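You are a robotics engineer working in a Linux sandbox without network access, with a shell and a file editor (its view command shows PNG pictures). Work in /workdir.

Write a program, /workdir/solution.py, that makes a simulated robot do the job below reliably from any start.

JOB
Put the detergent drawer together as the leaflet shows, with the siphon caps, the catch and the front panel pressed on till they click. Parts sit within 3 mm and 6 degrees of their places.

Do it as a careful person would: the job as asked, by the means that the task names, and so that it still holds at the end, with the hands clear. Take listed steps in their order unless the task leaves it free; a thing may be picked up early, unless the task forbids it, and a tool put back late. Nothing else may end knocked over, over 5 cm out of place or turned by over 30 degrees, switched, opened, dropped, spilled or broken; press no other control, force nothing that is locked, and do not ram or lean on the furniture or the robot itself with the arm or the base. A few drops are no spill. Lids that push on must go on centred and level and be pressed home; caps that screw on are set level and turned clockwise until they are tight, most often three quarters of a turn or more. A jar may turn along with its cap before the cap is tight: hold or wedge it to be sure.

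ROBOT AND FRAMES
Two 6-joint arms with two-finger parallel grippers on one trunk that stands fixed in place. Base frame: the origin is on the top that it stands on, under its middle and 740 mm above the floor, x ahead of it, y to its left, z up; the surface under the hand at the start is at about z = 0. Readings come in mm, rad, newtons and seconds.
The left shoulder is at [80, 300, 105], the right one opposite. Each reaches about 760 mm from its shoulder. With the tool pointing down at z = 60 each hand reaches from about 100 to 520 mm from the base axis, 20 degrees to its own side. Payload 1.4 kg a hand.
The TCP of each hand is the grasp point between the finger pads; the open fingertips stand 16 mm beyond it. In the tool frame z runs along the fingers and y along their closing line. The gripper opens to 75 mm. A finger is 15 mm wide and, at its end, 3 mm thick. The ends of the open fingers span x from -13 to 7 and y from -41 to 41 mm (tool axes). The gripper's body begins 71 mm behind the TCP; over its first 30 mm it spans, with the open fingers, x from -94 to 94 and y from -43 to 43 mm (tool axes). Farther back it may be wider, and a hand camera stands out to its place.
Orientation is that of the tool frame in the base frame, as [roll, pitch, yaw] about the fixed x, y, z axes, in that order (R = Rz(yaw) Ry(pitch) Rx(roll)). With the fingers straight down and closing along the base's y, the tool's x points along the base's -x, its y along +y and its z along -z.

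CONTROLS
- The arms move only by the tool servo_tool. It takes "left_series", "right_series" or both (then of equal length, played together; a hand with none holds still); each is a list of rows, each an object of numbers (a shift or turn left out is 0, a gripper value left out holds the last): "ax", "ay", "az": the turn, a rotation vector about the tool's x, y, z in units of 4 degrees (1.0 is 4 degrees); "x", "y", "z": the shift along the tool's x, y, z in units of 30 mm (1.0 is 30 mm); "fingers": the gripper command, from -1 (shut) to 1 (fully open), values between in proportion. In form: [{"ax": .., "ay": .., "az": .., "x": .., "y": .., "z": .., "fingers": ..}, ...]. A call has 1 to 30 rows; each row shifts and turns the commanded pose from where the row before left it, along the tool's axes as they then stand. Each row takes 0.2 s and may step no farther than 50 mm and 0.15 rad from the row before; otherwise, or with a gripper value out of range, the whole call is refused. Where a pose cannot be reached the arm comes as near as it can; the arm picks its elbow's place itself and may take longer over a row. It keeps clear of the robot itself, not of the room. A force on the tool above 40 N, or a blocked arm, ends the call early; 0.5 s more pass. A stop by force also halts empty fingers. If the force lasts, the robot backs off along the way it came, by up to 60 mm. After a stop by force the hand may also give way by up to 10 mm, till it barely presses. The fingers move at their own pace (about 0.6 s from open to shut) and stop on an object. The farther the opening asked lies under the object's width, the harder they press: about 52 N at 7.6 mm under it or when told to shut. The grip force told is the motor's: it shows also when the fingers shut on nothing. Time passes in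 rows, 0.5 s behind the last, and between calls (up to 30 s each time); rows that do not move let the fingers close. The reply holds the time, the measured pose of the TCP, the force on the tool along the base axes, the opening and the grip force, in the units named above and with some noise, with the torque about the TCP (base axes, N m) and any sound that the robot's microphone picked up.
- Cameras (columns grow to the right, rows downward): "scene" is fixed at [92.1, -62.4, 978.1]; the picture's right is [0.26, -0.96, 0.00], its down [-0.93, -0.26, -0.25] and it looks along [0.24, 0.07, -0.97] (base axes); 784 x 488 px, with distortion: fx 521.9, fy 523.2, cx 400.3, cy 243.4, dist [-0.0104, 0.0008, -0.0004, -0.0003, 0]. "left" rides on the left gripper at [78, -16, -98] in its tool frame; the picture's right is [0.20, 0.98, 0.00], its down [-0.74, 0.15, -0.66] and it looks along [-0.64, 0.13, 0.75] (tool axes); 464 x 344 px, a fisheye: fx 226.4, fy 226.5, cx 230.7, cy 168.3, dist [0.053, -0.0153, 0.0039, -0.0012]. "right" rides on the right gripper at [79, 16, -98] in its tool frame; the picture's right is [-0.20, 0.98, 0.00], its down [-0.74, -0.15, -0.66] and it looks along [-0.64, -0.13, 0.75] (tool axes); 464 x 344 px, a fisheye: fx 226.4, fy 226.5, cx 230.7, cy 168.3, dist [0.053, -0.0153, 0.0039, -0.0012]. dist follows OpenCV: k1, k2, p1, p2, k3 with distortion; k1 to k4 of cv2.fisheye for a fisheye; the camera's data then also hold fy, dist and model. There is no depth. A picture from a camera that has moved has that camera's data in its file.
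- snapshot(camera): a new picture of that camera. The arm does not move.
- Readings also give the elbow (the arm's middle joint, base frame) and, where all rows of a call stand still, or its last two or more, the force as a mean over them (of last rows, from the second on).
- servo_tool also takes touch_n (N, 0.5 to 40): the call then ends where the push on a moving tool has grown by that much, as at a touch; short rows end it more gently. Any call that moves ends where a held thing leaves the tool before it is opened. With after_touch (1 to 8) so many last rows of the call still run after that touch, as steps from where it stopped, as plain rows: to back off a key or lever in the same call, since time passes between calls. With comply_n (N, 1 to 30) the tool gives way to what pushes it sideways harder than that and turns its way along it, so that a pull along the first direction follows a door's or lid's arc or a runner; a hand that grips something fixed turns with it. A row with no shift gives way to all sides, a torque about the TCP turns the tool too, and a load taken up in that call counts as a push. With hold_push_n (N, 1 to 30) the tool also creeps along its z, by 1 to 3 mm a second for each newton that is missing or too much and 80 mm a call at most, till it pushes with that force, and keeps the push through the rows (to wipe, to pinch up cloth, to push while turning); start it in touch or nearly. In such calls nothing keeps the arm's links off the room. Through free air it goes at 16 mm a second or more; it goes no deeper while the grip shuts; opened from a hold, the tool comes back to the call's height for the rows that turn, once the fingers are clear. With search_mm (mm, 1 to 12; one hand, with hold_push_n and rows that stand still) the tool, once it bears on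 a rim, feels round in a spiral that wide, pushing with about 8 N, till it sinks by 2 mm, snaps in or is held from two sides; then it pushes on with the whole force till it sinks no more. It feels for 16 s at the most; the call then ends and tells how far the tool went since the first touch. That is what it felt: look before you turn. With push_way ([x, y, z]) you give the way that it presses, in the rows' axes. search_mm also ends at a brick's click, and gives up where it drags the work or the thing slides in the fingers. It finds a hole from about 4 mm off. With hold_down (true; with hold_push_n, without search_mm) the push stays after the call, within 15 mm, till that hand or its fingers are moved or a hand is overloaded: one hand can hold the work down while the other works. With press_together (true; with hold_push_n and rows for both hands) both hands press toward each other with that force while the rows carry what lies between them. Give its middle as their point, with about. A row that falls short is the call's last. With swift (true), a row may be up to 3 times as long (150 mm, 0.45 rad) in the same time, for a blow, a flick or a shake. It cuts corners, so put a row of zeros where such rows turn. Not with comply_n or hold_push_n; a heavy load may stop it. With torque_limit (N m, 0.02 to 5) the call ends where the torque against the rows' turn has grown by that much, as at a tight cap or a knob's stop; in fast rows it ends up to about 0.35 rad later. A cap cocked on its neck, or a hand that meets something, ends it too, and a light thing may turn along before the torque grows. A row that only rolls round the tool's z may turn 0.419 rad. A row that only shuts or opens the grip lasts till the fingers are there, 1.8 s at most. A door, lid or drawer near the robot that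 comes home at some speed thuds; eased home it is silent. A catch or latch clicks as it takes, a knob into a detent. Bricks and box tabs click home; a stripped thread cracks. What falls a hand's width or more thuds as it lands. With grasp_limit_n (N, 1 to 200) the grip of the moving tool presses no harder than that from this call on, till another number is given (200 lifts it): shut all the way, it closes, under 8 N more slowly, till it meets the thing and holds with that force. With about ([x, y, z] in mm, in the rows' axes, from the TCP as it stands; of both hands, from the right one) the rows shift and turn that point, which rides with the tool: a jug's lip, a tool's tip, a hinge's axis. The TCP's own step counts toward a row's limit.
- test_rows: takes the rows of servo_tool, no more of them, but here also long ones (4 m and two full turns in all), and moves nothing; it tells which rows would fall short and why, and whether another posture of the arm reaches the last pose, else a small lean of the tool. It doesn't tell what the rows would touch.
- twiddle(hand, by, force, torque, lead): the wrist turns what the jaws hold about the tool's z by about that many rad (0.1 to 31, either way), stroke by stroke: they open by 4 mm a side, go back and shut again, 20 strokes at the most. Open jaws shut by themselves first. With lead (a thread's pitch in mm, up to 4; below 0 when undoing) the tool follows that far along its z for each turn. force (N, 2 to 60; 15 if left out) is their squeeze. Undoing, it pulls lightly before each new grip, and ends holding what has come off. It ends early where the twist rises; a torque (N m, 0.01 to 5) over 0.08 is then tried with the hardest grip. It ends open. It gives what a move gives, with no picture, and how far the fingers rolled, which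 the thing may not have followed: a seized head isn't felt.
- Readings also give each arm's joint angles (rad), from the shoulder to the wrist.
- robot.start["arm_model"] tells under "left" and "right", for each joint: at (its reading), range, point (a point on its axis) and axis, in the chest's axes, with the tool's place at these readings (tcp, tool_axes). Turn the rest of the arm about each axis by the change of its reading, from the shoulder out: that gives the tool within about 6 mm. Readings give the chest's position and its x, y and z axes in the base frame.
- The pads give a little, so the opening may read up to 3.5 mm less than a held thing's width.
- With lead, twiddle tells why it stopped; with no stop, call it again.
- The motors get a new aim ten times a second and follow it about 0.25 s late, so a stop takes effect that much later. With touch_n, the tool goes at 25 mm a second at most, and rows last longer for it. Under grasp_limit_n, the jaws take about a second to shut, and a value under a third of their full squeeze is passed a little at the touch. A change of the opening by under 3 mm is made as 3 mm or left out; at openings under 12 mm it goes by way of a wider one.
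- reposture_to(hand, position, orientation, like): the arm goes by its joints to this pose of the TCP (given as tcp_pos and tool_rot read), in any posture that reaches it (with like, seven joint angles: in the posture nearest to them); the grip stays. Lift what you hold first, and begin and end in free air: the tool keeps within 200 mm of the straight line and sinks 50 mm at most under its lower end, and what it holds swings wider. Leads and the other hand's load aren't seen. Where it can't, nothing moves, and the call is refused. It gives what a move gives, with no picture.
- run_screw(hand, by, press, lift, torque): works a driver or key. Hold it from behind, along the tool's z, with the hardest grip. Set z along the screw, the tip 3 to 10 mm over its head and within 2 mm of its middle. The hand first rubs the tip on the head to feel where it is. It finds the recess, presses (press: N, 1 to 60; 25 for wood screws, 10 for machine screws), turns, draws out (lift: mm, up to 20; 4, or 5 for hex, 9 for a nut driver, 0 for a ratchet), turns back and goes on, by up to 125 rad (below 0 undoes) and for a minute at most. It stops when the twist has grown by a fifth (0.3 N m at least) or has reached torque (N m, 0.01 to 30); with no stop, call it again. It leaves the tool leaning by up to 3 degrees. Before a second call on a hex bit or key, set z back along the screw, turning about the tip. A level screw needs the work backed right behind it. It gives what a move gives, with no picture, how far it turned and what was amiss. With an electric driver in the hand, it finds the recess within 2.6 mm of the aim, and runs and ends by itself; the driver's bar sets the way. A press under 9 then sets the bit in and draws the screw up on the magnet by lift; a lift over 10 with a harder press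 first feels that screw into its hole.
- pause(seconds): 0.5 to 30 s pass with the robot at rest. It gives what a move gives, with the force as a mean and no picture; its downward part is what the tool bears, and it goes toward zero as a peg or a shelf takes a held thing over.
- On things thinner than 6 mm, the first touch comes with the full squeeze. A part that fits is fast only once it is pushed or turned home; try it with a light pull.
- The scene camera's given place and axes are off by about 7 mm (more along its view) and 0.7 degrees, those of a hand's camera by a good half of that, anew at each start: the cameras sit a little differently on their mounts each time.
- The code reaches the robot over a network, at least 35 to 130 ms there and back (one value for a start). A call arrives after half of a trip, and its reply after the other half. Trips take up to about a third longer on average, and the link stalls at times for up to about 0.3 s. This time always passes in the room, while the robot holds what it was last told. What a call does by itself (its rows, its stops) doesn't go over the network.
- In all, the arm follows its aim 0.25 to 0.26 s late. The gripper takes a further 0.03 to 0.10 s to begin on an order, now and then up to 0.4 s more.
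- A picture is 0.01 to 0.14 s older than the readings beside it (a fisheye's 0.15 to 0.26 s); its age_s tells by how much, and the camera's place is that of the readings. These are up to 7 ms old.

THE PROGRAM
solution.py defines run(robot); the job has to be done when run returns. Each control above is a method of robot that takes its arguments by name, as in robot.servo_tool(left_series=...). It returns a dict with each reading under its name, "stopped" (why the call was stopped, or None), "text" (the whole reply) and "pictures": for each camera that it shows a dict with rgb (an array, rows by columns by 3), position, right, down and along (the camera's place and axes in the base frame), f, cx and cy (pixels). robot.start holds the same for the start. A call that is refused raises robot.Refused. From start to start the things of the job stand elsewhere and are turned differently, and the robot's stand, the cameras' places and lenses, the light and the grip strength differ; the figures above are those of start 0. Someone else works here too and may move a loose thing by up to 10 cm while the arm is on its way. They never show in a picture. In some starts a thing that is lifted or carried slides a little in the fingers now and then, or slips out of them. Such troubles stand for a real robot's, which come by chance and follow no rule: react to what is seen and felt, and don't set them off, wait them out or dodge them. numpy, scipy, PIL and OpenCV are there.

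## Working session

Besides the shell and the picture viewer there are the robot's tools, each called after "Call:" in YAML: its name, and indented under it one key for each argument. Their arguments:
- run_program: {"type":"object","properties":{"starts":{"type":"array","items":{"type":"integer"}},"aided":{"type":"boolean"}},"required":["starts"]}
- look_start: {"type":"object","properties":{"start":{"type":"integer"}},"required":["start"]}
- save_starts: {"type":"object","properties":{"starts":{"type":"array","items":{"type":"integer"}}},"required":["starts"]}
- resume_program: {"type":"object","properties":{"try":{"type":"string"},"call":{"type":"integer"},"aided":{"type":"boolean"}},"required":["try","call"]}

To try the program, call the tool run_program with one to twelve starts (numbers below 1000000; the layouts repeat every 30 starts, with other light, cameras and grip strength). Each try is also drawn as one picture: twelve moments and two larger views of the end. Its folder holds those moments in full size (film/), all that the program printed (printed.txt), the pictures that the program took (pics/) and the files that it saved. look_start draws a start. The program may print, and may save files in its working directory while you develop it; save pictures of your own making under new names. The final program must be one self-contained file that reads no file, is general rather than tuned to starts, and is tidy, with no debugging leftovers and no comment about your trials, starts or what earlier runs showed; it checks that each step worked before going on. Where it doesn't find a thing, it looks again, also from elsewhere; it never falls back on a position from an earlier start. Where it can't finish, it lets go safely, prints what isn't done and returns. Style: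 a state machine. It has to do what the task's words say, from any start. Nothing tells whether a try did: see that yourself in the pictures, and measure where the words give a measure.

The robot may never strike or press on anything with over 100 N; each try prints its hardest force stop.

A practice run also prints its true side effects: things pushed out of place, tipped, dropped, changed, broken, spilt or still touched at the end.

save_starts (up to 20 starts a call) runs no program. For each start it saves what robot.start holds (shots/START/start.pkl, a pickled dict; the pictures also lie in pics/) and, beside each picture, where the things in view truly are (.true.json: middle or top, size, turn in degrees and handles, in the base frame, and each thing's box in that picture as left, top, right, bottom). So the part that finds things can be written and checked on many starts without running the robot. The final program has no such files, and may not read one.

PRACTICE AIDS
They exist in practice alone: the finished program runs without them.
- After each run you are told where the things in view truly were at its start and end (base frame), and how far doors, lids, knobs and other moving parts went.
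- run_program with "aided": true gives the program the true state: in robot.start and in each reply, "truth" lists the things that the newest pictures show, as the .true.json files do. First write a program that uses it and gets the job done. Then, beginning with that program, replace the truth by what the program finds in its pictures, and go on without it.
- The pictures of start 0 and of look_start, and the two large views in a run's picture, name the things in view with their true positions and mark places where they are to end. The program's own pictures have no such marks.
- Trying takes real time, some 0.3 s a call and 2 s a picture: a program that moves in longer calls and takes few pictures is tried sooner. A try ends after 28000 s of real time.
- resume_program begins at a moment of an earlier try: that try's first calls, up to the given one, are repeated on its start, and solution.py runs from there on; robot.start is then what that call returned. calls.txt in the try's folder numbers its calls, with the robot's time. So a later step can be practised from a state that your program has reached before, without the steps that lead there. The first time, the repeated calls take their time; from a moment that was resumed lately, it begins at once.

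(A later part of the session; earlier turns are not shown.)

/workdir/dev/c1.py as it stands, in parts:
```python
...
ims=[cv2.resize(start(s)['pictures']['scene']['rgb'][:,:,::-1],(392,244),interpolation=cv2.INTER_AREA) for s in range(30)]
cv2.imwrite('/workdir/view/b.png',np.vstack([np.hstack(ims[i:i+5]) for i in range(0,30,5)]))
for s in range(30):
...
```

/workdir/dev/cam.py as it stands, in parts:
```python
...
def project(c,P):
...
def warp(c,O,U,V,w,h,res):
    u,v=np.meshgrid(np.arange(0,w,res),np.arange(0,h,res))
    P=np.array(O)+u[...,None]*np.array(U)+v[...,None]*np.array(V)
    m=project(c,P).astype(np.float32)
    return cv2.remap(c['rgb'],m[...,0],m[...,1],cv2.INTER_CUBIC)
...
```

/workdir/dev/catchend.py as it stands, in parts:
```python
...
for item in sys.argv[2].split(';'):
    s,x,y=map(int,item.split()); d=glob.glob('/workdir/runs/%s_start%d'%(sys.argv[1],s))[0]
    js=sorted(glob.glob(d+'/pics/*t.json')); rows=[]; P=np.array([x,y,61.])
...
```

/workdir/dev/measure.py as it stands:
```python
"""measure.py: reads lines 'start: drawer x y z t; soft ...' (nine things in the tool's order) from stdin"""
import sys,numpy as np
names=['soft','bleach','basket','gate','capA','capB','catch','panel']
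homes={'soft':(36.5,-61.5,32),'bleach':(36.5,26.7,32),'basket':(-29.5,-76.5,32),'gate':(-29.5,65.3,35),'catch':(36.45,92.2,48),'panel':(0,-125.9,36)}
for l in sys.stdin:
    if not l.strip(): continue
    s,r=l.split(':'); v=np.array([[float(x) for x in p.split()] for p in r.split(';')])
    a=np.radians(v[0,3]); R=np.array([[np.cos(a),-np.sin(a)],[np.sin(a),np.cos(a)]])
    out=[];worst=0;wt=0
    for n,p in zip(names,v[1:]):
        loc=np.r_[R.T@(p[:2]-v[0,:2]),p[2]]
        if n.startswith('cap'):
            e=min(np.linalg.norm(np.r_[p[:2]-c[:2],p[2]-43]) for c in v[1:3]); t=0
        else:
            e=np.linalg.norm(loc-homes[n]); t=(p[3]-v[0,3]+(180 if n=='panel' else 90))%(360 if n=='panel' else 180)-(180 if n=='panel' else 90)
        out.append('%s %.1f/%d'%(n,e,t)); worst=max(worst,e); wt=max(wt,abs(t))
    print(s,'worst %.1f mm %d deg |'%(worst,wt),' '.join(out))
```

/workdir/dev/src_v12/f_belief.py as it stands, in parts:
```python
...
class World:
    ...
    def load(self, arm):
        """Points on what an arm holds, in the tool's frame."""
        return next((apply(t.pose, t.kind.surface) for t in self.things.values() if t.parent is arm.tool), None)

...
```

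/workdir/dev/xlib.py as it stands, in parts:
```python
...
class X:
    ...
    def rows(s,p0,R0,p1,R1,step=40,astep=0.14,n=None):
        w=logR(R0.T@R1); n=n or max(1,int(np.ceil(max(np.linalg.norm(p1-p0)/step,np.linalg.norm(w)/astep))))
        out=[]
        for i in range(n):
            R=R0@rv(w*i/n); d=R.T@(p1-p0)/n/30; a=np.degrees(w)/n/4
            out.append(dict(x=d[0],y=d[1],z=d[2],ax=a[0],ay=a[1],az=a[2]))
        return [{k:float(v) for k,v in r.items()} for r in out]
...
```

Call:
run_program:
  starts: [380,383,390,378,361,362,363,364,365,366,367,368]

```text
start 380: the program ran to its end; ended at 738 s after 394 calls; force stops 0; side effects: none; picture: runs/060_start380/film.png
truly, at the start (base frame, mm): detergent drawer middle [328.0, 93.0, 23.0], turned -66.0 degrees; softener cup middle [579.0, -204.0, 28.0], turned 14.0 degrees; bleach cup middle [523.0, 253.0, 28.0], turned 37.0 degrees; tablet basket middle [411.0, 438.0, 28.0], turned 103.0 degrees; liquid gate middle [398.0, -210.0, 37.0], turned -90.0 degrees; siphon cap middle [295.0, -172.0, 34.0], turned -119.0 degrees; siphon cap middle [343.0, -74.0, 34.0], turned -85.0 degrees; release catch middle [508.0, -14.0, 10.0], turned -152.0 degrees; drawer front panel middle [346.0, 279.0, 15.0], turned 3.0 degrees; detergent drawer leaflet middle [695.0, 182.0, 133.0], turned -96.0 degrees
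truly, at the end (base frame, mm): detergent drawer middle [329.0, 95.0, 23.0], turned -66.0 degrees; softener cup middle [287.0, 37.0, 32.0], turned 114.0 degrees; bleach cup middle [368.0, 73.0, 32.0], turned -66.0 degrees; tablet basket middle [248.0, 91.0, 32.0], turned 113.0 degrees; liquid gate middle [377.0, 149.0, 35.0], turned -66.0 degrees; siphon cap middle [368.0, 73.0, 43.0], turned 28.0 degrees; siphon cap middle [287.0, 37.0, 43.0], turned -35.0 degrees; release catch middle [428.0, 100.0, 48.0], turned 114.0 degrees; drawer front panel middle [215.0, 44.0, 36.0], turned -66.0 degrees
halted: left arm: stopped in row 30 (left hand): the held thing left the tool; the commanded pose is now the measured one

start 383: the program ran to its end; ended at 686 s after 400 calls; force stops 0; side effects: none; picture: runs/060_start383/film.png
truly, at the start (base frame, mm): detergent drawer middle [347.0, 10.0, 23.0], turned -62.0 degrees; softener cup middle [547.0, -257.0, 28.0], turned 106.0 degrees; bleach cup middle [459.0, 240.0, 28.0], turned -151.0 degrees; tablet basket middle [109.0, 165.0, 28.0], turned 156.0 degrees; liquid gate middle [398.0, -310.0, 37.0], turned -90.0 degrees; siphon cap middle [231.0, -171.0, 14.0], turned 35.0 degrees; siphon cap middle [462.0, -230.0, 34.0], turned -90.0 degrees; release catch middle [470.0, -145.0, 14.0], turned -63.0 degrees; drawer front panel middle [313.0, 256.0, 36.0], turned -85.0 degrees; detergent drawer leaflet middle [633.0, 20.0, 133.0], turned -95.0 degrees
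truly, at the end (base frame, mm): detergent drawer middle [353.0, 14.0, 23.0], turned -60.0 degrees; softener cup middle [317.0, -48.0, 32.0], turned -60.0 degrees; bleach cup middle [394.0, -4.0, 32.0], turned 120.0 degrees; tablet basket middle [271.0, 1.0, 32.0], turned 120.0 degrees; liquid gate middle [395.0, 72.0, 35.0], turned -61.0 degrees; siphon cap middle [394.0, -4.0, 43.0], turned 5.0 degrees; siphon cap middle [317.0, -48.0, 43.0], turned -60.0 degrees; release catch middle [451.0, 28.0, 48.0], turned -59.0 degrees; drawer front panel middle [244.0, -49.0, 36.0], turned -60.0 degrees

start 390: the program ran to its end; ended at 752 s after 431 calls; force stops 0; side effects: none; picture: runs/060_start390/film.png
truly, at the start (base frame, mm): detergent drawer middle [278.0, 41.0, 23.0], turned -73.0 degrees; softener cup middle [57.0, -114.0, 28.0], turned -145.0 degrees; bleach cup middle [472.0, -24.0, 28.0], turned -19.0 degrees; tablet basket middle [310.0, 374.0, 28.0], turned 64.0 degrees; liquid gate middle [348.0, -260.0, 37.0], turned -90.0 degrees; siphon cap middle [241.0, -213.0, 34.0], turned -108.0 degrees; siphon cap middle [347.0, -171.0, 14.0], turned -56.0 degrees; release catch middle [316.0, -101.0, 14.0], turned -91.0 degrees; drawer front panel middle [234.0, 243.0, 15.0], turned 159.0 degrees; detergent drawer leaflet middle [654.0, 38.0, 133.0], turned -93.0 degrees
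truly, at the end (base frame, mm): detergent drawer middle [286.0, 37.0, 23.0], turned -74.0 degrees; softener cup middle [237.0, -14.0, 32.0], turned -74.0 degrees; bleach cup middle [323.0, 11.0, 32.0], turned -74.0 degrees; tablet basket middle [205.0, 44.0, 32.0], turned -74.0 degrees; liquid gate middle [341.0, 84.0, 35.0], turned -74.0 degrees; siphon cap middle [237.0, -14.0, 43.0], turned 57.0 degrees; siphon cap middle [323.0, 11.0, 43.0], turned 140.0 degrees; release catch middle [385.0, 28.0, 48.0], turned -75.0 degrees; drawer front panel middle [166.0, 2.0, 36.0], turned -74.0 degrees
halted: left arm: it fell short

start 378: the program ran to its end; ended at 731 s after 364 calls; force stops 0; side effects: none; picture: runs/060_start378/film.png
truly, at the start (base frame, mm): detergent drawer middle [357.0, -29.0, 23.0], turned 85.0 degrees; softener cup middle [259.0, -187.0, 28.0], turned 93.0 degrees; bleach cup middle [397.0, 202.0, 28.0], turned -66.0 degrees; tablet basket middle [428.0, 321.0, 28.0], turned 84.0 degrees; liquid gate middle [398.0, -310.0, 37.0], turned -90.0 degrees; siphon cap middle [203.0, -297.0, 34.0], turned -90.0 degrees; siphon cap middle [339.0, -173.0, 34.0], turned -107.0 degrees; release catch middle [414.0, -139.0, 14.0], turned -103.0 degrees; drawer front panel middle [200.0, 181.0, 15.0], turned 110.0 degrees; detergent drawer leaflet middle [714.0, 128.0, 133.0], turned -90.0 degrees
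truly, at the end (base frame, mm): detergent drawer middle [351.0, -26.0, 23.0], turned 87.0 degrees; softener cup middle [415.0, 7.0, 32.0], turned 87.0 degrees; bleach cup middle [327.0, 13.0, 32.0], turned -93.0 degrees; tablet basket middle [426.0, -60.0, 32.0], turned 87.0 degrees; liquid gate middle [285.0, -51.0, 35.0], turned 87.0 degrees; siphon cap middle [415.0, 7.0, 43.0], turned 135.0 degrees; siphon cap middle [327.0, 13.0, 43.0], turned -111.0 degrees; release catch middle [261.0, 16.0, 48.0], turned -93.0 degrees; drawer front panel middle [477.0, -33.0, 36.0], turned 87.0 degrees

start 361: the program ran to its end; ended at 774 s after 455 calls; force stops 0; side effects: none; picture: runs/060_start361/film.png
truly, at the start (base frame, mm): detergent drawer middle [372.0, 3.0, 23.0], turned -93.0 degrees; softener cup middle [132.0, -94.0, 28.0], turned 139.0 degrees; bleach cup middle [442.0, 161.0, 28.0], turned -57.0 degrees; tablet basket middle [549.0, 34.0, 28.0], turned 9.0 degrees; liquid gate middle [398.0, -310.0, 37.0], turned -90.0 degrees; siphon cap middle [333.0, -229.0, 14.0], turned 23.0 degrees; siphon cap middle [541.0, -116.0, 14.0], turned 125.0 degrees; release catch middle [335.0, -110.0, 14.0], turned -61.0 degrees; drawer front panel middle [304.0, 233.0, 15.0], turned 94.0 degrees; detergent drawer leaflet middle [708.0, 37.0, 133.0], turned -88.0 degrees
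truly, at the end (base frame, mm): detergent drawer middle [377.0, 1.0, 23.0], turned -93.0 degrees; softener cup middle [314.0, -33.0, 32.0], turned 87.0 degrees; bleach cup middle [402.0, -37.0, 32.0], turned -93.0 degrees; tablet basket middle [302.0, 33.0, 32.0], turned -93.0 degrees; liquid gate middle [444.0, 27.0, 35.0], turned 87.0 degrees; siphon cap middle [402.0, -37.0, 43.0], turned 118.0 degrees; siphon cap middle [314.0, -33.0, 43.0], turned 108.0 degrees; release catch middle [467.0, -40.0, 48.0], turned -91.0 degrees; drawer front panel middle [252.0, 7.0, 36.0], turned -93.0 degrees

start 362: the program ran to its end; ended at 792 s after 426 calls; force stops 0; side effects: none; picture: runs/060_start362/film.png
truly, at the start (base frame, mm): detergent drawer middle [342.0, 124.0, 23.0], turned -90.0 degrees; softener cup middle [526.0, 73.0, 28.0], turned -152.0 degrees; bleach cup middle [358.0, 366.0, 28.0], turned -31.0 degrees; tablet basket middle [486.0, 383.0, 28.0], turned 35.0 degrees; liquid gate middle [398.0, -160.0, 37.0], turned -90.0 degrees; siphon cap middle [205.0, -109.0, 14.0], turned -62.0 degrees; siphon cap middle [434.0, -57.0, 14.0], turned 10.0 degrees; release catch middle [424.0, 6.0, 10.0], turned 12.0 degrees; drawer front panel middle [224.0, 270.0, 15.0], turned -2.0 degrees; detergent drawer leaflet middle [696.0, 153.0, 133.0], turned -92.0 degrees
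truly, at the end (base frame, mm): detergent drawer middle [346.0, 126.0, 23.0], turned -91.0 degrees; softener cup middle [283.0, 91.0, 32.0], turned -91.0 degrees; bleach cup middle [372.0, 89.0, 32.0], turned -91.0 degrees; tablet basket middle [270.0, 157.0, 32.0], turned 88.0 degrees; liquid gate middle [411.0, 153.0, 35.0], turned -91.0 degrees; siphon cap middle [283.0, 91.0, 43.0], turned -151.0 degrees; siphon cap middle [372.0, 89.0, 43.0], turned 79.0 degrees; release catch middle [437.0, 87.0, 48.0], turned 89.0 degrees; drawer front panel middle [221.0, 129.0, 36.0], turned -91.0 degrees

start 363: the program ran to its end; ended at 850 s after 475 calls; force stops 0; side effects: none; picture: runs/060_start363/film.png
truly, at the start (base frame, mm): detergent drawer middle [310.0, 14.0, 23.0], turned -71.0 degrees; softener cup middle [300.0, -149.0, 28.0], turned 117.0 degrees; bleach cup middle [341.0, 259.0, 28.0], turned -72.0 degrees; tablet basket middle [531.0, 207.0, 28.0], turned -55.0 degrees; liquid gate middle [398.0, -310.0, 37.0], turned -90.0 degrees; siphon cap middle [160.0, -153.0, 14.0], turned -93.0 degrees; siphon cap middle [529.0, -91.0, 14.0], turned 30.0 degrees; release catch middle [527.0, -4.0, 14.0], turned -83.0 degrees; drawer front panel middle [246.0, 224.0, 15.0], turned 92.0 degrees; detergent drawer leaflet middle [712.0, -42.0, 133.0], turned -90.0 degrees
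truly, at the end (base frame, mm): detergent drawer middle [314.0, 9.0, 23.0], turned -72.0 degrees; softener cup middle [268.0, -45.0, 32.0], turned 108.0 degrees; bleach cup middle [350.0, -16.0, 32.0], turned -72.0 degrees; tablet basket middle [233.0, 13.0, 32.0], turned -72.0 degrees; liquid gate middle [367.0, 58.0, 35.0], turned 108.0 degrees; siphon cap middle [350.0, -16.0, 43.0], turned 116.0 degrees; siphon cap middle [268.0, -45.0, 43.0], turned -53.0 degrees; release catch middle [413.0, 4.0, 48.0], turned -71.0 degrees; drawer front panel middle [195.0, -30.0, 36.0], turned -72.0 degrees

start 364: the program ran to its end; ended at 714 s after 406 calls; force stops 0; side effects: none; picture: runs/060_start364/film.png
truly, at the start (base frame, mm): detergent drawer middle [347.0, 60.0, 23.0], turned -98.0 degrees; softener cup middle [161.0, -123.0, 28.0], turned -139.0 degrees; bleach cup middle [464.0, 238.0, 28.0], turned -18.0 degrees; tablet basket middle [556.0, 384.0, 28.0], turned -63.0 degrees; liquid gate middle [398.0, -210.0, 37.0], turned -90.0 degrees; siphon cap middle [323.0, -177.0, 14.0], turned -158.0 degrees; siphon cap middle [463.0, -141.0, 34.0], turned -79.0 degrees; release catch middle [510.0, -20.0, 10.0], turned -162.0 degrees; drawer front panel middle [266.0, 211.0, 15.0], turned 6.0 degrees; detergent drawer leaflet middle [670.0, 53.0, 133.0], turned -83.0 degrees
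truly, at the end (base frame, mm): detergent drawer middle [352.0, 48.0, 23.0], turned -99.0 degrees; softener cup middle [286.0, 22.0, 32.0], turned -99.0 degrees; bleach cup middle [372.0, 8.0, 32.0], turned -99.0 degrees; tablet basket middle [281.0, 89.0, 32.0], turned -99.0 degrees; liquid gate middle [420.0, 67.0, 35.0], turned -99.0 degrees; siphon cap middle [286.0, 22.0, 43.0], turned -132.0 degrees; siphon cap middle [372.0, 8.0, 43.0], turned 83.0 degrees; release catch middle [437.0, -2.0, 48.0], turned 81.0 degrees; drawer front panel middle [228.0, 68.0, 36.0], turned -99.0 degrees

start 365: the program ran to its end; ended at 805 s after 417 calls; force stops 0; side effects: none; picture: runs/060_start365/film.png
truly, at the start (base frame, mm): detergent drawer middle [282.0, 110.0, 23.0], turned -90.0 degrees; softener cup middle [127.0, -23.0, 28.0], turned -55.0 degrees; bleach cup middle [338.0, 489.0, 28.0], turned 89.0 degrees; tablet basket middle [423.0, 389.0, 28.0], turned -176.0 degrees; liquid gate middle [348.0, -210.0, 37.0], turned -90.0 degrees; siphon cap middle [159.0, -104.0, 34.0], turned -115.0 degrees; siphon cap middle [276.0, -112.0, 34.0], turned -58.0 degrees; release catch middle [332.0, -90.0, 14.0], turned -70.0 degrees; drawer front panel middle [321.0, 316.0, 15.0], turned 75.0 degrees; detergent drawer leaflet middle [588.0, 32.0, 133.0], turned -85.0 degrees
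truly, at the end (base frame, mm): detergent drawer middle [289.0, 107.0, 23.0], turned -90.0 degrees; softener cup middle [228.0, 71.0, 32.0], turned 90.0 degrees; bleach cup middle [316.0, 71.0, 32.0], turned 90.0 degrees; tablet basket middle [213.0, 137.0, 32.0], turned -90.0 degrees; liquid gate middle [355.0, 136.0, 35.0], turned -91.0 degrees; siphon cap middle [228.0, 71.0, 43.0], turned 49.0 degrees; siphon cap middle [316.0, 71.0, 43.0], turned 107.0 degrees; release catch middle [381.0, 70.0, 48.0], turned -91.0 degrees; drawer front panel middle [164.0, 108.0, 36.0], turned -91.0 degrees
halted: left arm: stopped in row 11 (left hand): the held thing left the tool; the commanded pose is now the measured one

start 366: the program ran to its end; ended at 577 s after 313 calls; force stops 0; side effects: none; picture: runs/060_start366/film.png
truly, at the start (base frame, mm): detergent drawer middle [330.0, 193.0, 23.0], turned -99.0 degrees; softener cup middle [543.0, -14.0, 28.0], turned -118.0 degrees; bleach cup middle [393.0, 356.0, 28.0], turned -177.0 degrees; tablet basket middle [546.0, 416.0, 28.0], turned 98.0 degrees; liquid gate middle [398.0, -110.0, 37.0], turned -90.0 degrees; siphon cap middle [272.0, 34.0, 34.0], turned -69.0 degrees; siphon cap middle [541.0, 114.0, 14.0], turned -121.0 degrees; release catch middle [384.0, 28.0, 14.0], turned -99.0 degrees; drawer front panel middle [296.0, 456.0, 36.0], turned -103.0 degrees; detergent drawer leaflet middle [710.0, 165.0, 133.0], turned -91.0 degrees
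truly, at the end (base frame, mm): detergent drawer middle [338.0, 193.0, 23.0], turned -99.0 degrees; softener cup middle [272.0, 167.0, 32.0], turned -99.0 degrees; bleach cup middle [359.0, 153.0, 32.0], turned -99.0 degrees; tablet basket middle [267.0, 234.0, 32.0], turned 81.0 degrees; liquid gate middle [407.0, 212.0, 35.0], turned -99.0 degrees; siphon cap middle [272.0, 167.0, 43.0], turned 109.0 degrees; siphon cap middle [359.0, 153.0, 43.0], turned 67.0 degrees; release catch middle [423.0, 143.0, 48.0], turned 81.0 degrees; drawer front panel middle [214.0, 213.0, 36.0], turned -99.0 degrees

start 367: the program ran to its end; ended at 786 s after 419 calls; force stops 0; side effects: none; picture: runs/060_start367/film.png
truly, at the start (base frame, mm): detergent drawer middle [338.0, 124.0, 23.0], turned -115.0 degrees; softener cup middle [529.0, -113.0, 28.0], turned -17.0 degrees; bleach cup middle [483.0, 324.0, 28.0], turned 125.0 degrees; tablet basket middle [388.0, 293.0, 28.0], turned -85.0 degrees; liquid gate middle [398.0, -210.0, 37.0], turned -90.0 degrees; siphon cap middle [333.0, -92.0, 34.0], turned -82.0 degrees; siphon cap middle [457.0, -117.0, 34.0], turned -82.0 degrees; release catch middle [402.0, -60.0, 10.0], turned -46.0 degrees; drawer front panel middle [219.0, 373.0, 15.0], turned -30.0 degrees; detergent drawer leaflet middle [689.0, 29.0, 133.0], turned -89.0 degrees
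truly, at the end (base frame, mm): detergent drawer middle [342.0, 122.0, 23.0], turned -115.0 degrees; softener cup middle [272.0, 115.0, 32.0], turned 65.0 degrees; bleach cup middle [352.0, 78.0, 32.0], turned 65.0 degrees; tablet basket middle [285.0, 180.0, 32.0], turned 65.0 degrees; liquid gate middle [414.0, 122.0, 35.0], turned -115.0 degrees; siphon cap middle [272.0, 115.0, 43.0], turned -48.0 degrees; siphon cap middle [352.0, 78.0, 43.0], turned 163.0 degrees; release catch middle [411.0, 50.0, 48.0], turned 65.0 degrees; drawer front panel middle [228.0, 174.0, 36.0], turned -115.0 degrees
halted: left arm: stopped in row 7 (left hand): the held thing left the tool; the commanded pose is now the measured one

start 368: the program ran to its end; ended at 712 s after 380 calls; force stops 0; side effects: none; picture: runs/060_start368/film.png
truly, at the start (base frame, mm): detergent drawer middle [357.0, -302.0, 23.0], turned -101.0 degrees; softener cup middle [140.0, -440.0, 28.0], turned 176.0 degrees; bleach cup middle [347.0, -146.0, 28.0], turned -99.0 degrees; tablet basket middle [546.0, -98.0, 28.0], turned -49.0 degrees; liquid gate middle [398.0, -610.0, 37.0], turned -90.0 degrees; siphon cap middle [201.0, -534.0, 14.0], turned -88.0 degrees; siphon cap middle [473.0, -448.0, 34.0], turned -80.0 degrees; release catch middle [292.0, -443.0, 14.0], turned -114.0 degrees; drawer front panel middle [197.0, -90.0, 15.0], turned 135.0 degrees
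truly, at the end (base frame, mm): detergent drawer middle [363.0, -301.0, 23.0], turned -101.0 degrees; softener cup middle [296.0, -325.0, 32.0], turned -101.0 degrees; bleach cup middle [382.0, -342.0, 32.0], turned -101.0 degrees; tablet basket middle [293.0, -257.0, 32.0], turned -101.0 degrees; liquid gate middle [432.0, -283.0, 35.0], turned 79.0 degrees; siphon cap middle [296.0, -325.0, 43.0], turned -143.0 degrees; siphon cap middle [382.0, -342.0, 43.0], turned 152.0 degrees; release catch middle [446.0, -354.0, 48.0], turned -101.0 degrees; drawer front panel middle [239.0, -277.0, 36.0], turned -101.0 degrees
```

```bash
cd /workdir; python3 dev/measure.py <<'E' | cut -c1-150
380: 329 95 23 -66; 287 37 32 114; 368 73 32 -66; 248 91 32 113; 377 149 35 -66; 368 73 43 0; 287 37 43 0; 428 100 48 114; 215 44 36 -66
383: 353 14 23 -60; 317 -48 32 -60; 394 -4 32 120; 271 1 32 120; 395 72 35 -61; 394 -4 43 0; 317 -48 43 0; 451 28 48 -59; 244 -49 36 -60
390: 286 37 23 -74; 237 -14 32 -74; 323 11 32 -74; 205 44 32 -74; 341 84 35 -74; 237 -14 43 0; 323 11 43 0; 385 28 48 -75; 166 2 36 -74
378: 351 -26 23 87; 415 7 32 87; 327 13 32 -93; 426 -60 32 87; 285 -51 35 87; 415 7 43 0; 327 13 43 0; 261 16 48 -93; 477 -33 36 87
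361: 377 1 23 -93; 314 -33 32 87; 402 -37 32 -93; 302 33 32 -93; 444 27 35 87; 402 -37 43 0; 314 -33 43 0; 467 -40 48 -91; 252 7 36 -93
362: 346 126 23 -91; 283 91 32 -91; 372 89 32 -91; 270 157 32 88; 411 153 35 -91; 283 91 43 0; 372 89 43 0; 437 87 48 89; 221 129 36 -91
363: 314 9 23 -72; 268 -45 32 108; 350 -16 32 -72; 233 13 32 -72; 367 58 35 108; 350 -16 43 0; 268 -45 43 0; 413 4 48 -71; 195 -30 36 -72
364: 352 48 23 -99; 286 22 32 -99; 372 8 32 -99; 281 89 32 -99; 420 67 35 -99; 286 22 43 0; 372 8 43 0; 437 -2 48 81; 228 68 36 -99
365: 289 107 23 -90; 228 71 32 90; 316 71 32 90; 213 137 32 -90; 355 136 35 -91; 228 71 43 0; 316 71 43 0; 381 70 48 -91; 164 108 36 -91
366: 338 193 23 -99; 272 167 32 -99; 359 153 32 -99; 267 234 32 81; 407 212 35 -99; 272 167 43 0; 359 153 43 0; 423 143 48 81; 214 213 36 -99
367: 342 122 23 -115; 272 115 32 65; 352 78 32 65; 285 180 32 65; 414 122 35 -115; 272 115 43 0; 352 78 43 0; 411 50 48 65; 228 174 36 -115
368: 363 -301 23 -101; 296 -325 32 -101; 382 -342 32 -101; 293 -257 32 -101; 432 -283 35 79; 296 -325 43 0; 382 -342 43 0; 446 -354 48 -101; 239 -277 36 -101
E
cd dev; python3 catchend.py 060 '380 428 100; 383 451 28; 390 385 28; 378 261 16; 361 467 -40; 362 437 87; 363 413 4; 364 437 -2; 365 381 70; 366 423 143; 367 411 50; 368 446 -354'; ls /workdir/view | head -30
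```

```text
380 worst 1.0 mm 1 deg | soft 0.8/0 bleach 0.5/0 basket 0.9/-1 gate 0.6/0 capA 0.0/0 capB 0.0/0 catch 0.8/0 panel 1.0/0
383 worst 1.1 mm 1 deg | soft 1.1/0 bleach 0.5/0 basket 1.0/0 gate 0.3/-1 capA 0.0/0 capB 0.0/0 catch 0.5/1 panel 0.1/0
390 worst 2.1 mm 1 deg | soft 1.0/0 bleach 2.1/0 basket 0.7/0 gate 0.7/0 capA 0.0/0 capB 0.0/0 catch 0.7/-1 panel 1.1/0
378 worst 1.4 mm 0 deg | soft 0.7/0 bleach 1.4/0 basket 0.6/0 gate 1.3/0 capA 0.0/0 capB 0.0/0 catch 0.8/0 panel 0.5/0
361 worst 1.5 mm 2 deg | soft 0.8/0 bleach 0.3/0 basket 1.5/0 gate 0.2/0 capA 0.0/0 capB 0.0/0 catch 0.3/2 panel 0.9/0
362 worst 1.6 mm 1 deg | soft 1.0/0 bleach 0.1/0 basket 0.2/-1 gate 1.6/0 capA 0.0/0 capB 0.0/0 catch 1.1/0 panel 1.2/0
363 worst 1.6 mm 1 deg | soft 1.2/0 bleach 1.6/0 basket 1.0/0 gate 0.8/0 capA 0.0/0 capB 0.0/0 catch 1.2/1 panel 0.7/0
364 worst 1.1 mm 0 deg | soft 0.6/0 bleach 0.7/0 basket 0.1/0 gate 1.1/0 capA 0.0/0 capB 0.0/0 catch 0.6/0 panel 0.5/0
365 worst 1.3 mm 1 deg | soft 0.7/0 bleach 0.6/0 basket 0.7/0 gate 0.9/-1 capA 0.0/0 capB 0.0/0 catch 0.6/-1 panel 1.3/-1
366 worst 0.6 mm 0 deg | soft 0.6/0 bleach 0.4/0 basket 0.1/0 gate 0.1/0 capA 0.0/0 capB 0.0/0 catch 0.6/0 panel 0.5/0
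367 worst 1.3 mm 0 deg | soft 1.2/0 bleach 1.3/0 basket 1.1/0 gate 0.9/0 capA 0.0/0 capB 0.0/0 catch 0.8/0 panel 1.2/0
368 worst 1.7 mm 0 deg | soft 0.3/0 bleach 0.3/0 basket 0.7/0 gate 1.7/0 capA 0.0/0 capB 0.0/0 catch 0.7/0 panel 0.4/0
a.png
b.png
c.png
hem1.png
hem2.png
hem3.png
m0.png
m1.png
m2.png
m3.png
m4.png
```

View /workdir/view/a.png

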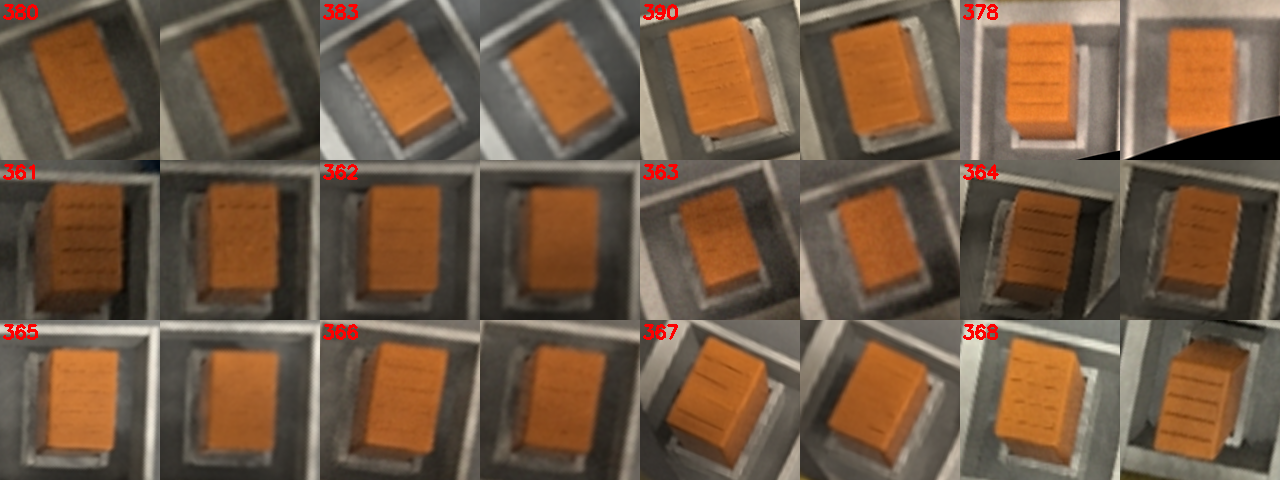

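View /workdir/runs/060_start380/film.png

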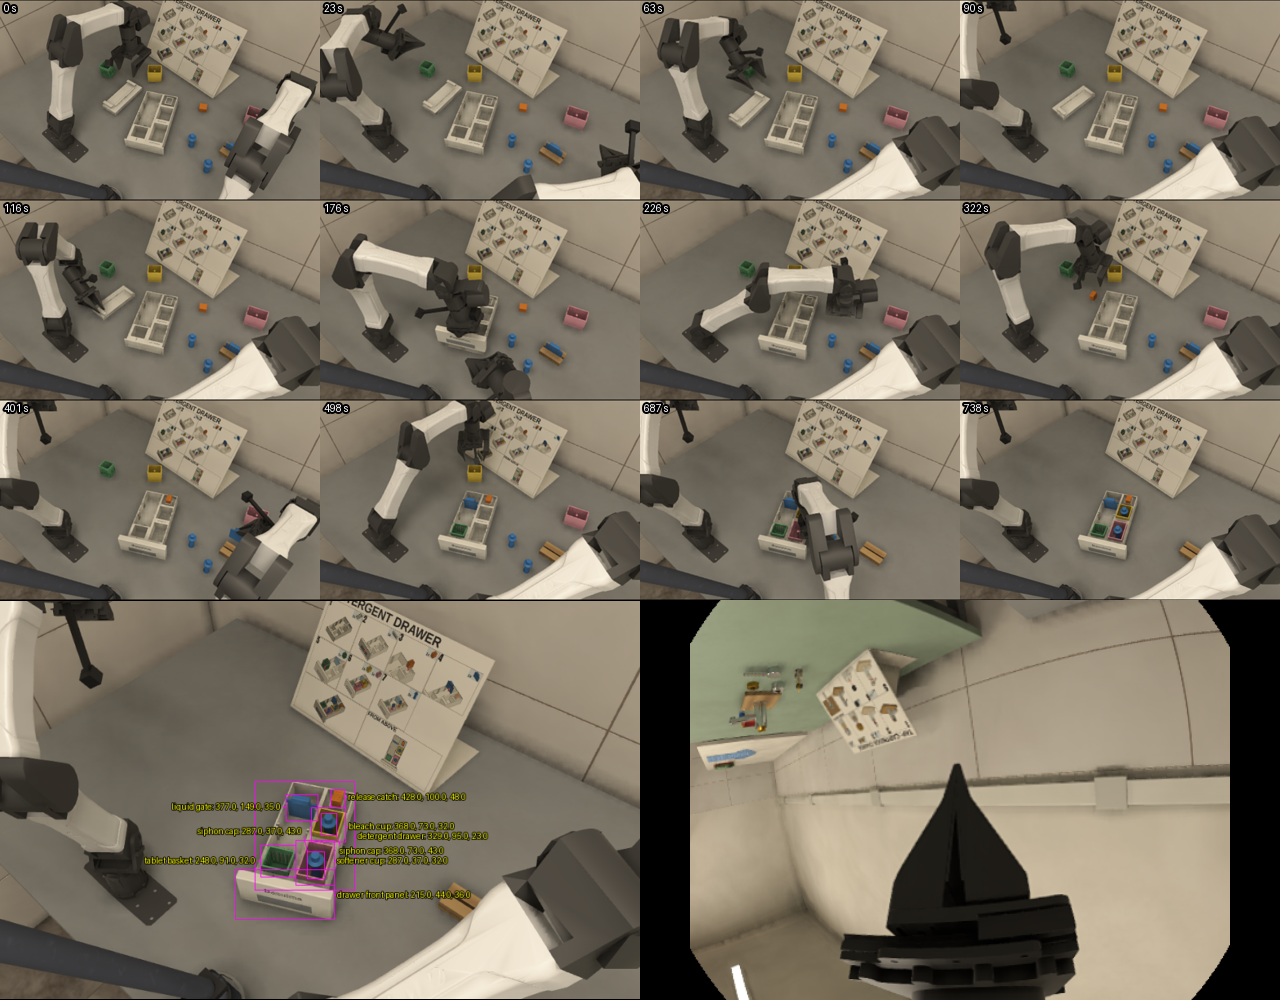

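```bash
cd /workdir; grep -l -i leaflet dev/*.py | grep -v final | head -20; cat dev/cam.py; grep -n "LEAFLET" src/c_parts.py
```

```text
dev/bias.py
dev/c1.py
dev/fake.py
dev/leaf.py
dev/leaf2.py
dev/lib.py
dev/p2.py
dev/surv.py
dev/trace.py
dev/truthw.py
dev/x2.py
import numpy as np, cv2, pickle, json
from scipy.spatial.transform import Rotation as Rot
def project(c,P):
    P=np.asarray(P,float); R=np.array([c['right'],c['down'],c['along']]); X=(P-np.array(c['position']))@R.T
    d=c['dist']
    if c['model']=='fisheye':
        r=np.hypot(X[...,0],X[...,1])+1e-9; t=np.arctan2(r,X[...,2]); td=t*(1+d[0]*t**2+d[1]*t**4+d[2]*t**6+d[3]*t**8)
        x,y=X[...,0]/r*td,X[...,1]/r*td
    else:
        a,b=X[...,0]/X[...,2],X[...,1]/X[...,2]; r2=a*a+b*b; k=1+d[0]*r2+d[1]*r2*r2+d[4]*r2**3
        x=a*k+2*d[2]*a*b+d[3]*(r2+2*a*a); y=b*k+d[2]*(r2+2*b*b)+2*d[3]*a*b
    return np.stack([c['f']*x+c['cx'],c['fy']*y+c['cy']],-1)
def warp(c,O,U,V,w,h,res):
    u,v=np.meshgrid(np.arange(0,w,res),np.arange(0,h,res))
    P=np.array(O)+u[...,None]*np.array(U)+v[...,None]*np.array(V)
    m=project(c,P).astype(np.float32)
    return cv2.remap(c['rgb'],m[...,0],m[...,1],cv2.INTER_CUBIC)
def start(s): return pickle.load(open(f'/workdir/shots/{s}/start.pkl','rb'))
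def truth(s):
    T={}
    for c in('scene','left','right'):
        for i,t in enumerate(json.load(open(f'/workdir/shots/{s}/pics/000_{c}.true.json'))['things']):
            T[(t['name'],tuple(t['centre']))]=t
    return list(T.values())
66:LEAFLET = Kind(leaflet_shape(), None, enough=0.3)
```

```bash
cd /workdir; grep -n "def leaflet_shape" -A8 src/c_parts.py; cat > dev/leaf3.py <<'E'
"leaf3.py batch 'start x y yaw; ...': the leaflet, flattened, from the best hand pictures of a run"
from cam import *
import glob,sys
ims=[]
for item in sys.argv[2].split(';'):
    s,x,y,yaw=map(int,item.split()); d=glob.glob('/workdir/runs/%s_start%d'%(sys.argv[1],s))[0]
    a=np.radians(yaw); U=np.array([np.cos(a),np.sin(a),0]); B=np.array([-np.sin(a),np.cos(a),0])
    up=(B*144+[0,0,272])/np.hypot(144,272); n=np.cross(U,up); M=np.array([x,y,133.])-B*20
    O=M-U*235+up*175; best=[]
    for j in sorted(glob.glob(d+'/pics/*.json')):
        cam=json.load(open(j)); r=np.array(cam['position'])-M; dist=np.linalg.norm(r)
        uv=project(cam,[O,O+U*470,O-up*350,O+U*470-up*350]); W,H=(464,344) if cam['model']=='fisheye' else (784,488)
        if -r@np.array(cam['along'])>0 and (uv>0).all() and (uv<[W,H]).all(): best.append((cv2.contourArea(uv[[0,1,3,2]].astype(np.float32)),j,cam))
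    best.sort(key=lambda b:-b[0]); got=[]
    for area,j,cam in best[:12]:
        cam['rgb']=cv2.imread(j[:-4]+'png'); im=warp(cam,O,U,-up,470,350,0.75); got.append((area*(im.max(2)>80).mean()**4,im))
    im=max(got,key=lambda g:g[0])[1] if got else np.zeros((467,627,3),np.uint8); cv2.putText(im,str(s),(2,18),0,.6,(0,0,255),2); ims.append(im)
cv2.imwrite('/workdir/view/b.png',np.vstack([np.hstack(ims[i:i+2]) for i in range(0,len(ims),2)]))
E
cd dev; python3 leaf3.py 060 '365 588 32 -85; 383 633 20 -95; 390 654 38 -93; 378 714 128 -90'
python3 - <<'E'
from cam import *
import glob
P=np.array([413,4,61.]); rows=[]
for j in sorted(glob.glob('/workdir/runs/060_start363/pics/*t.json')):
    cam=json.load(open(j)); r=np.array(cam['position'])-P; dist=np.linalg.norm(r)
    if -r@np.array(cam['along'])/dist>0.7 and dist<230 and int(j.split('/')[-1].split('_')[0])>0: rows.append((r[2]/dist**2,j,cam))
rows.sort(key=lambda r:-r[0]); got=[]
for _,j,cam in rows:
    cam['rgb']=cv2.imread(j[:-4]+'png'); im=warp(cam,P+[35,35,0],[0,-1,0],[-1,0,0],70,70,0.35)
    b,g,r=im.astype(float).transpose(2,0,1)
    if ((r>1.35*g)&(g>1.35*b)&(r>60)).sum()>3000: got.append(im)
cv2.imwrite('/workdir/view/c.png',np.hstack(got[:12:2]))
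E
```

```text
35:def leaflet_shape():
36-    return Shape([Solid([(x, y, z) for x in (-210, 210) for y, z in ((0, 0), (141, 265), (142, 264), (1, 0))])], 8)
37-
38-
39-class Kind:
40-    """A sort of thing. Its frame has its origin under its middle as it stands upright.
41-
42-    rests: how it may be laid out on the table; falls: how else it may come to lie; leans: how it may lean on something;
43-    turns: turns about its z that leave it the same;
```

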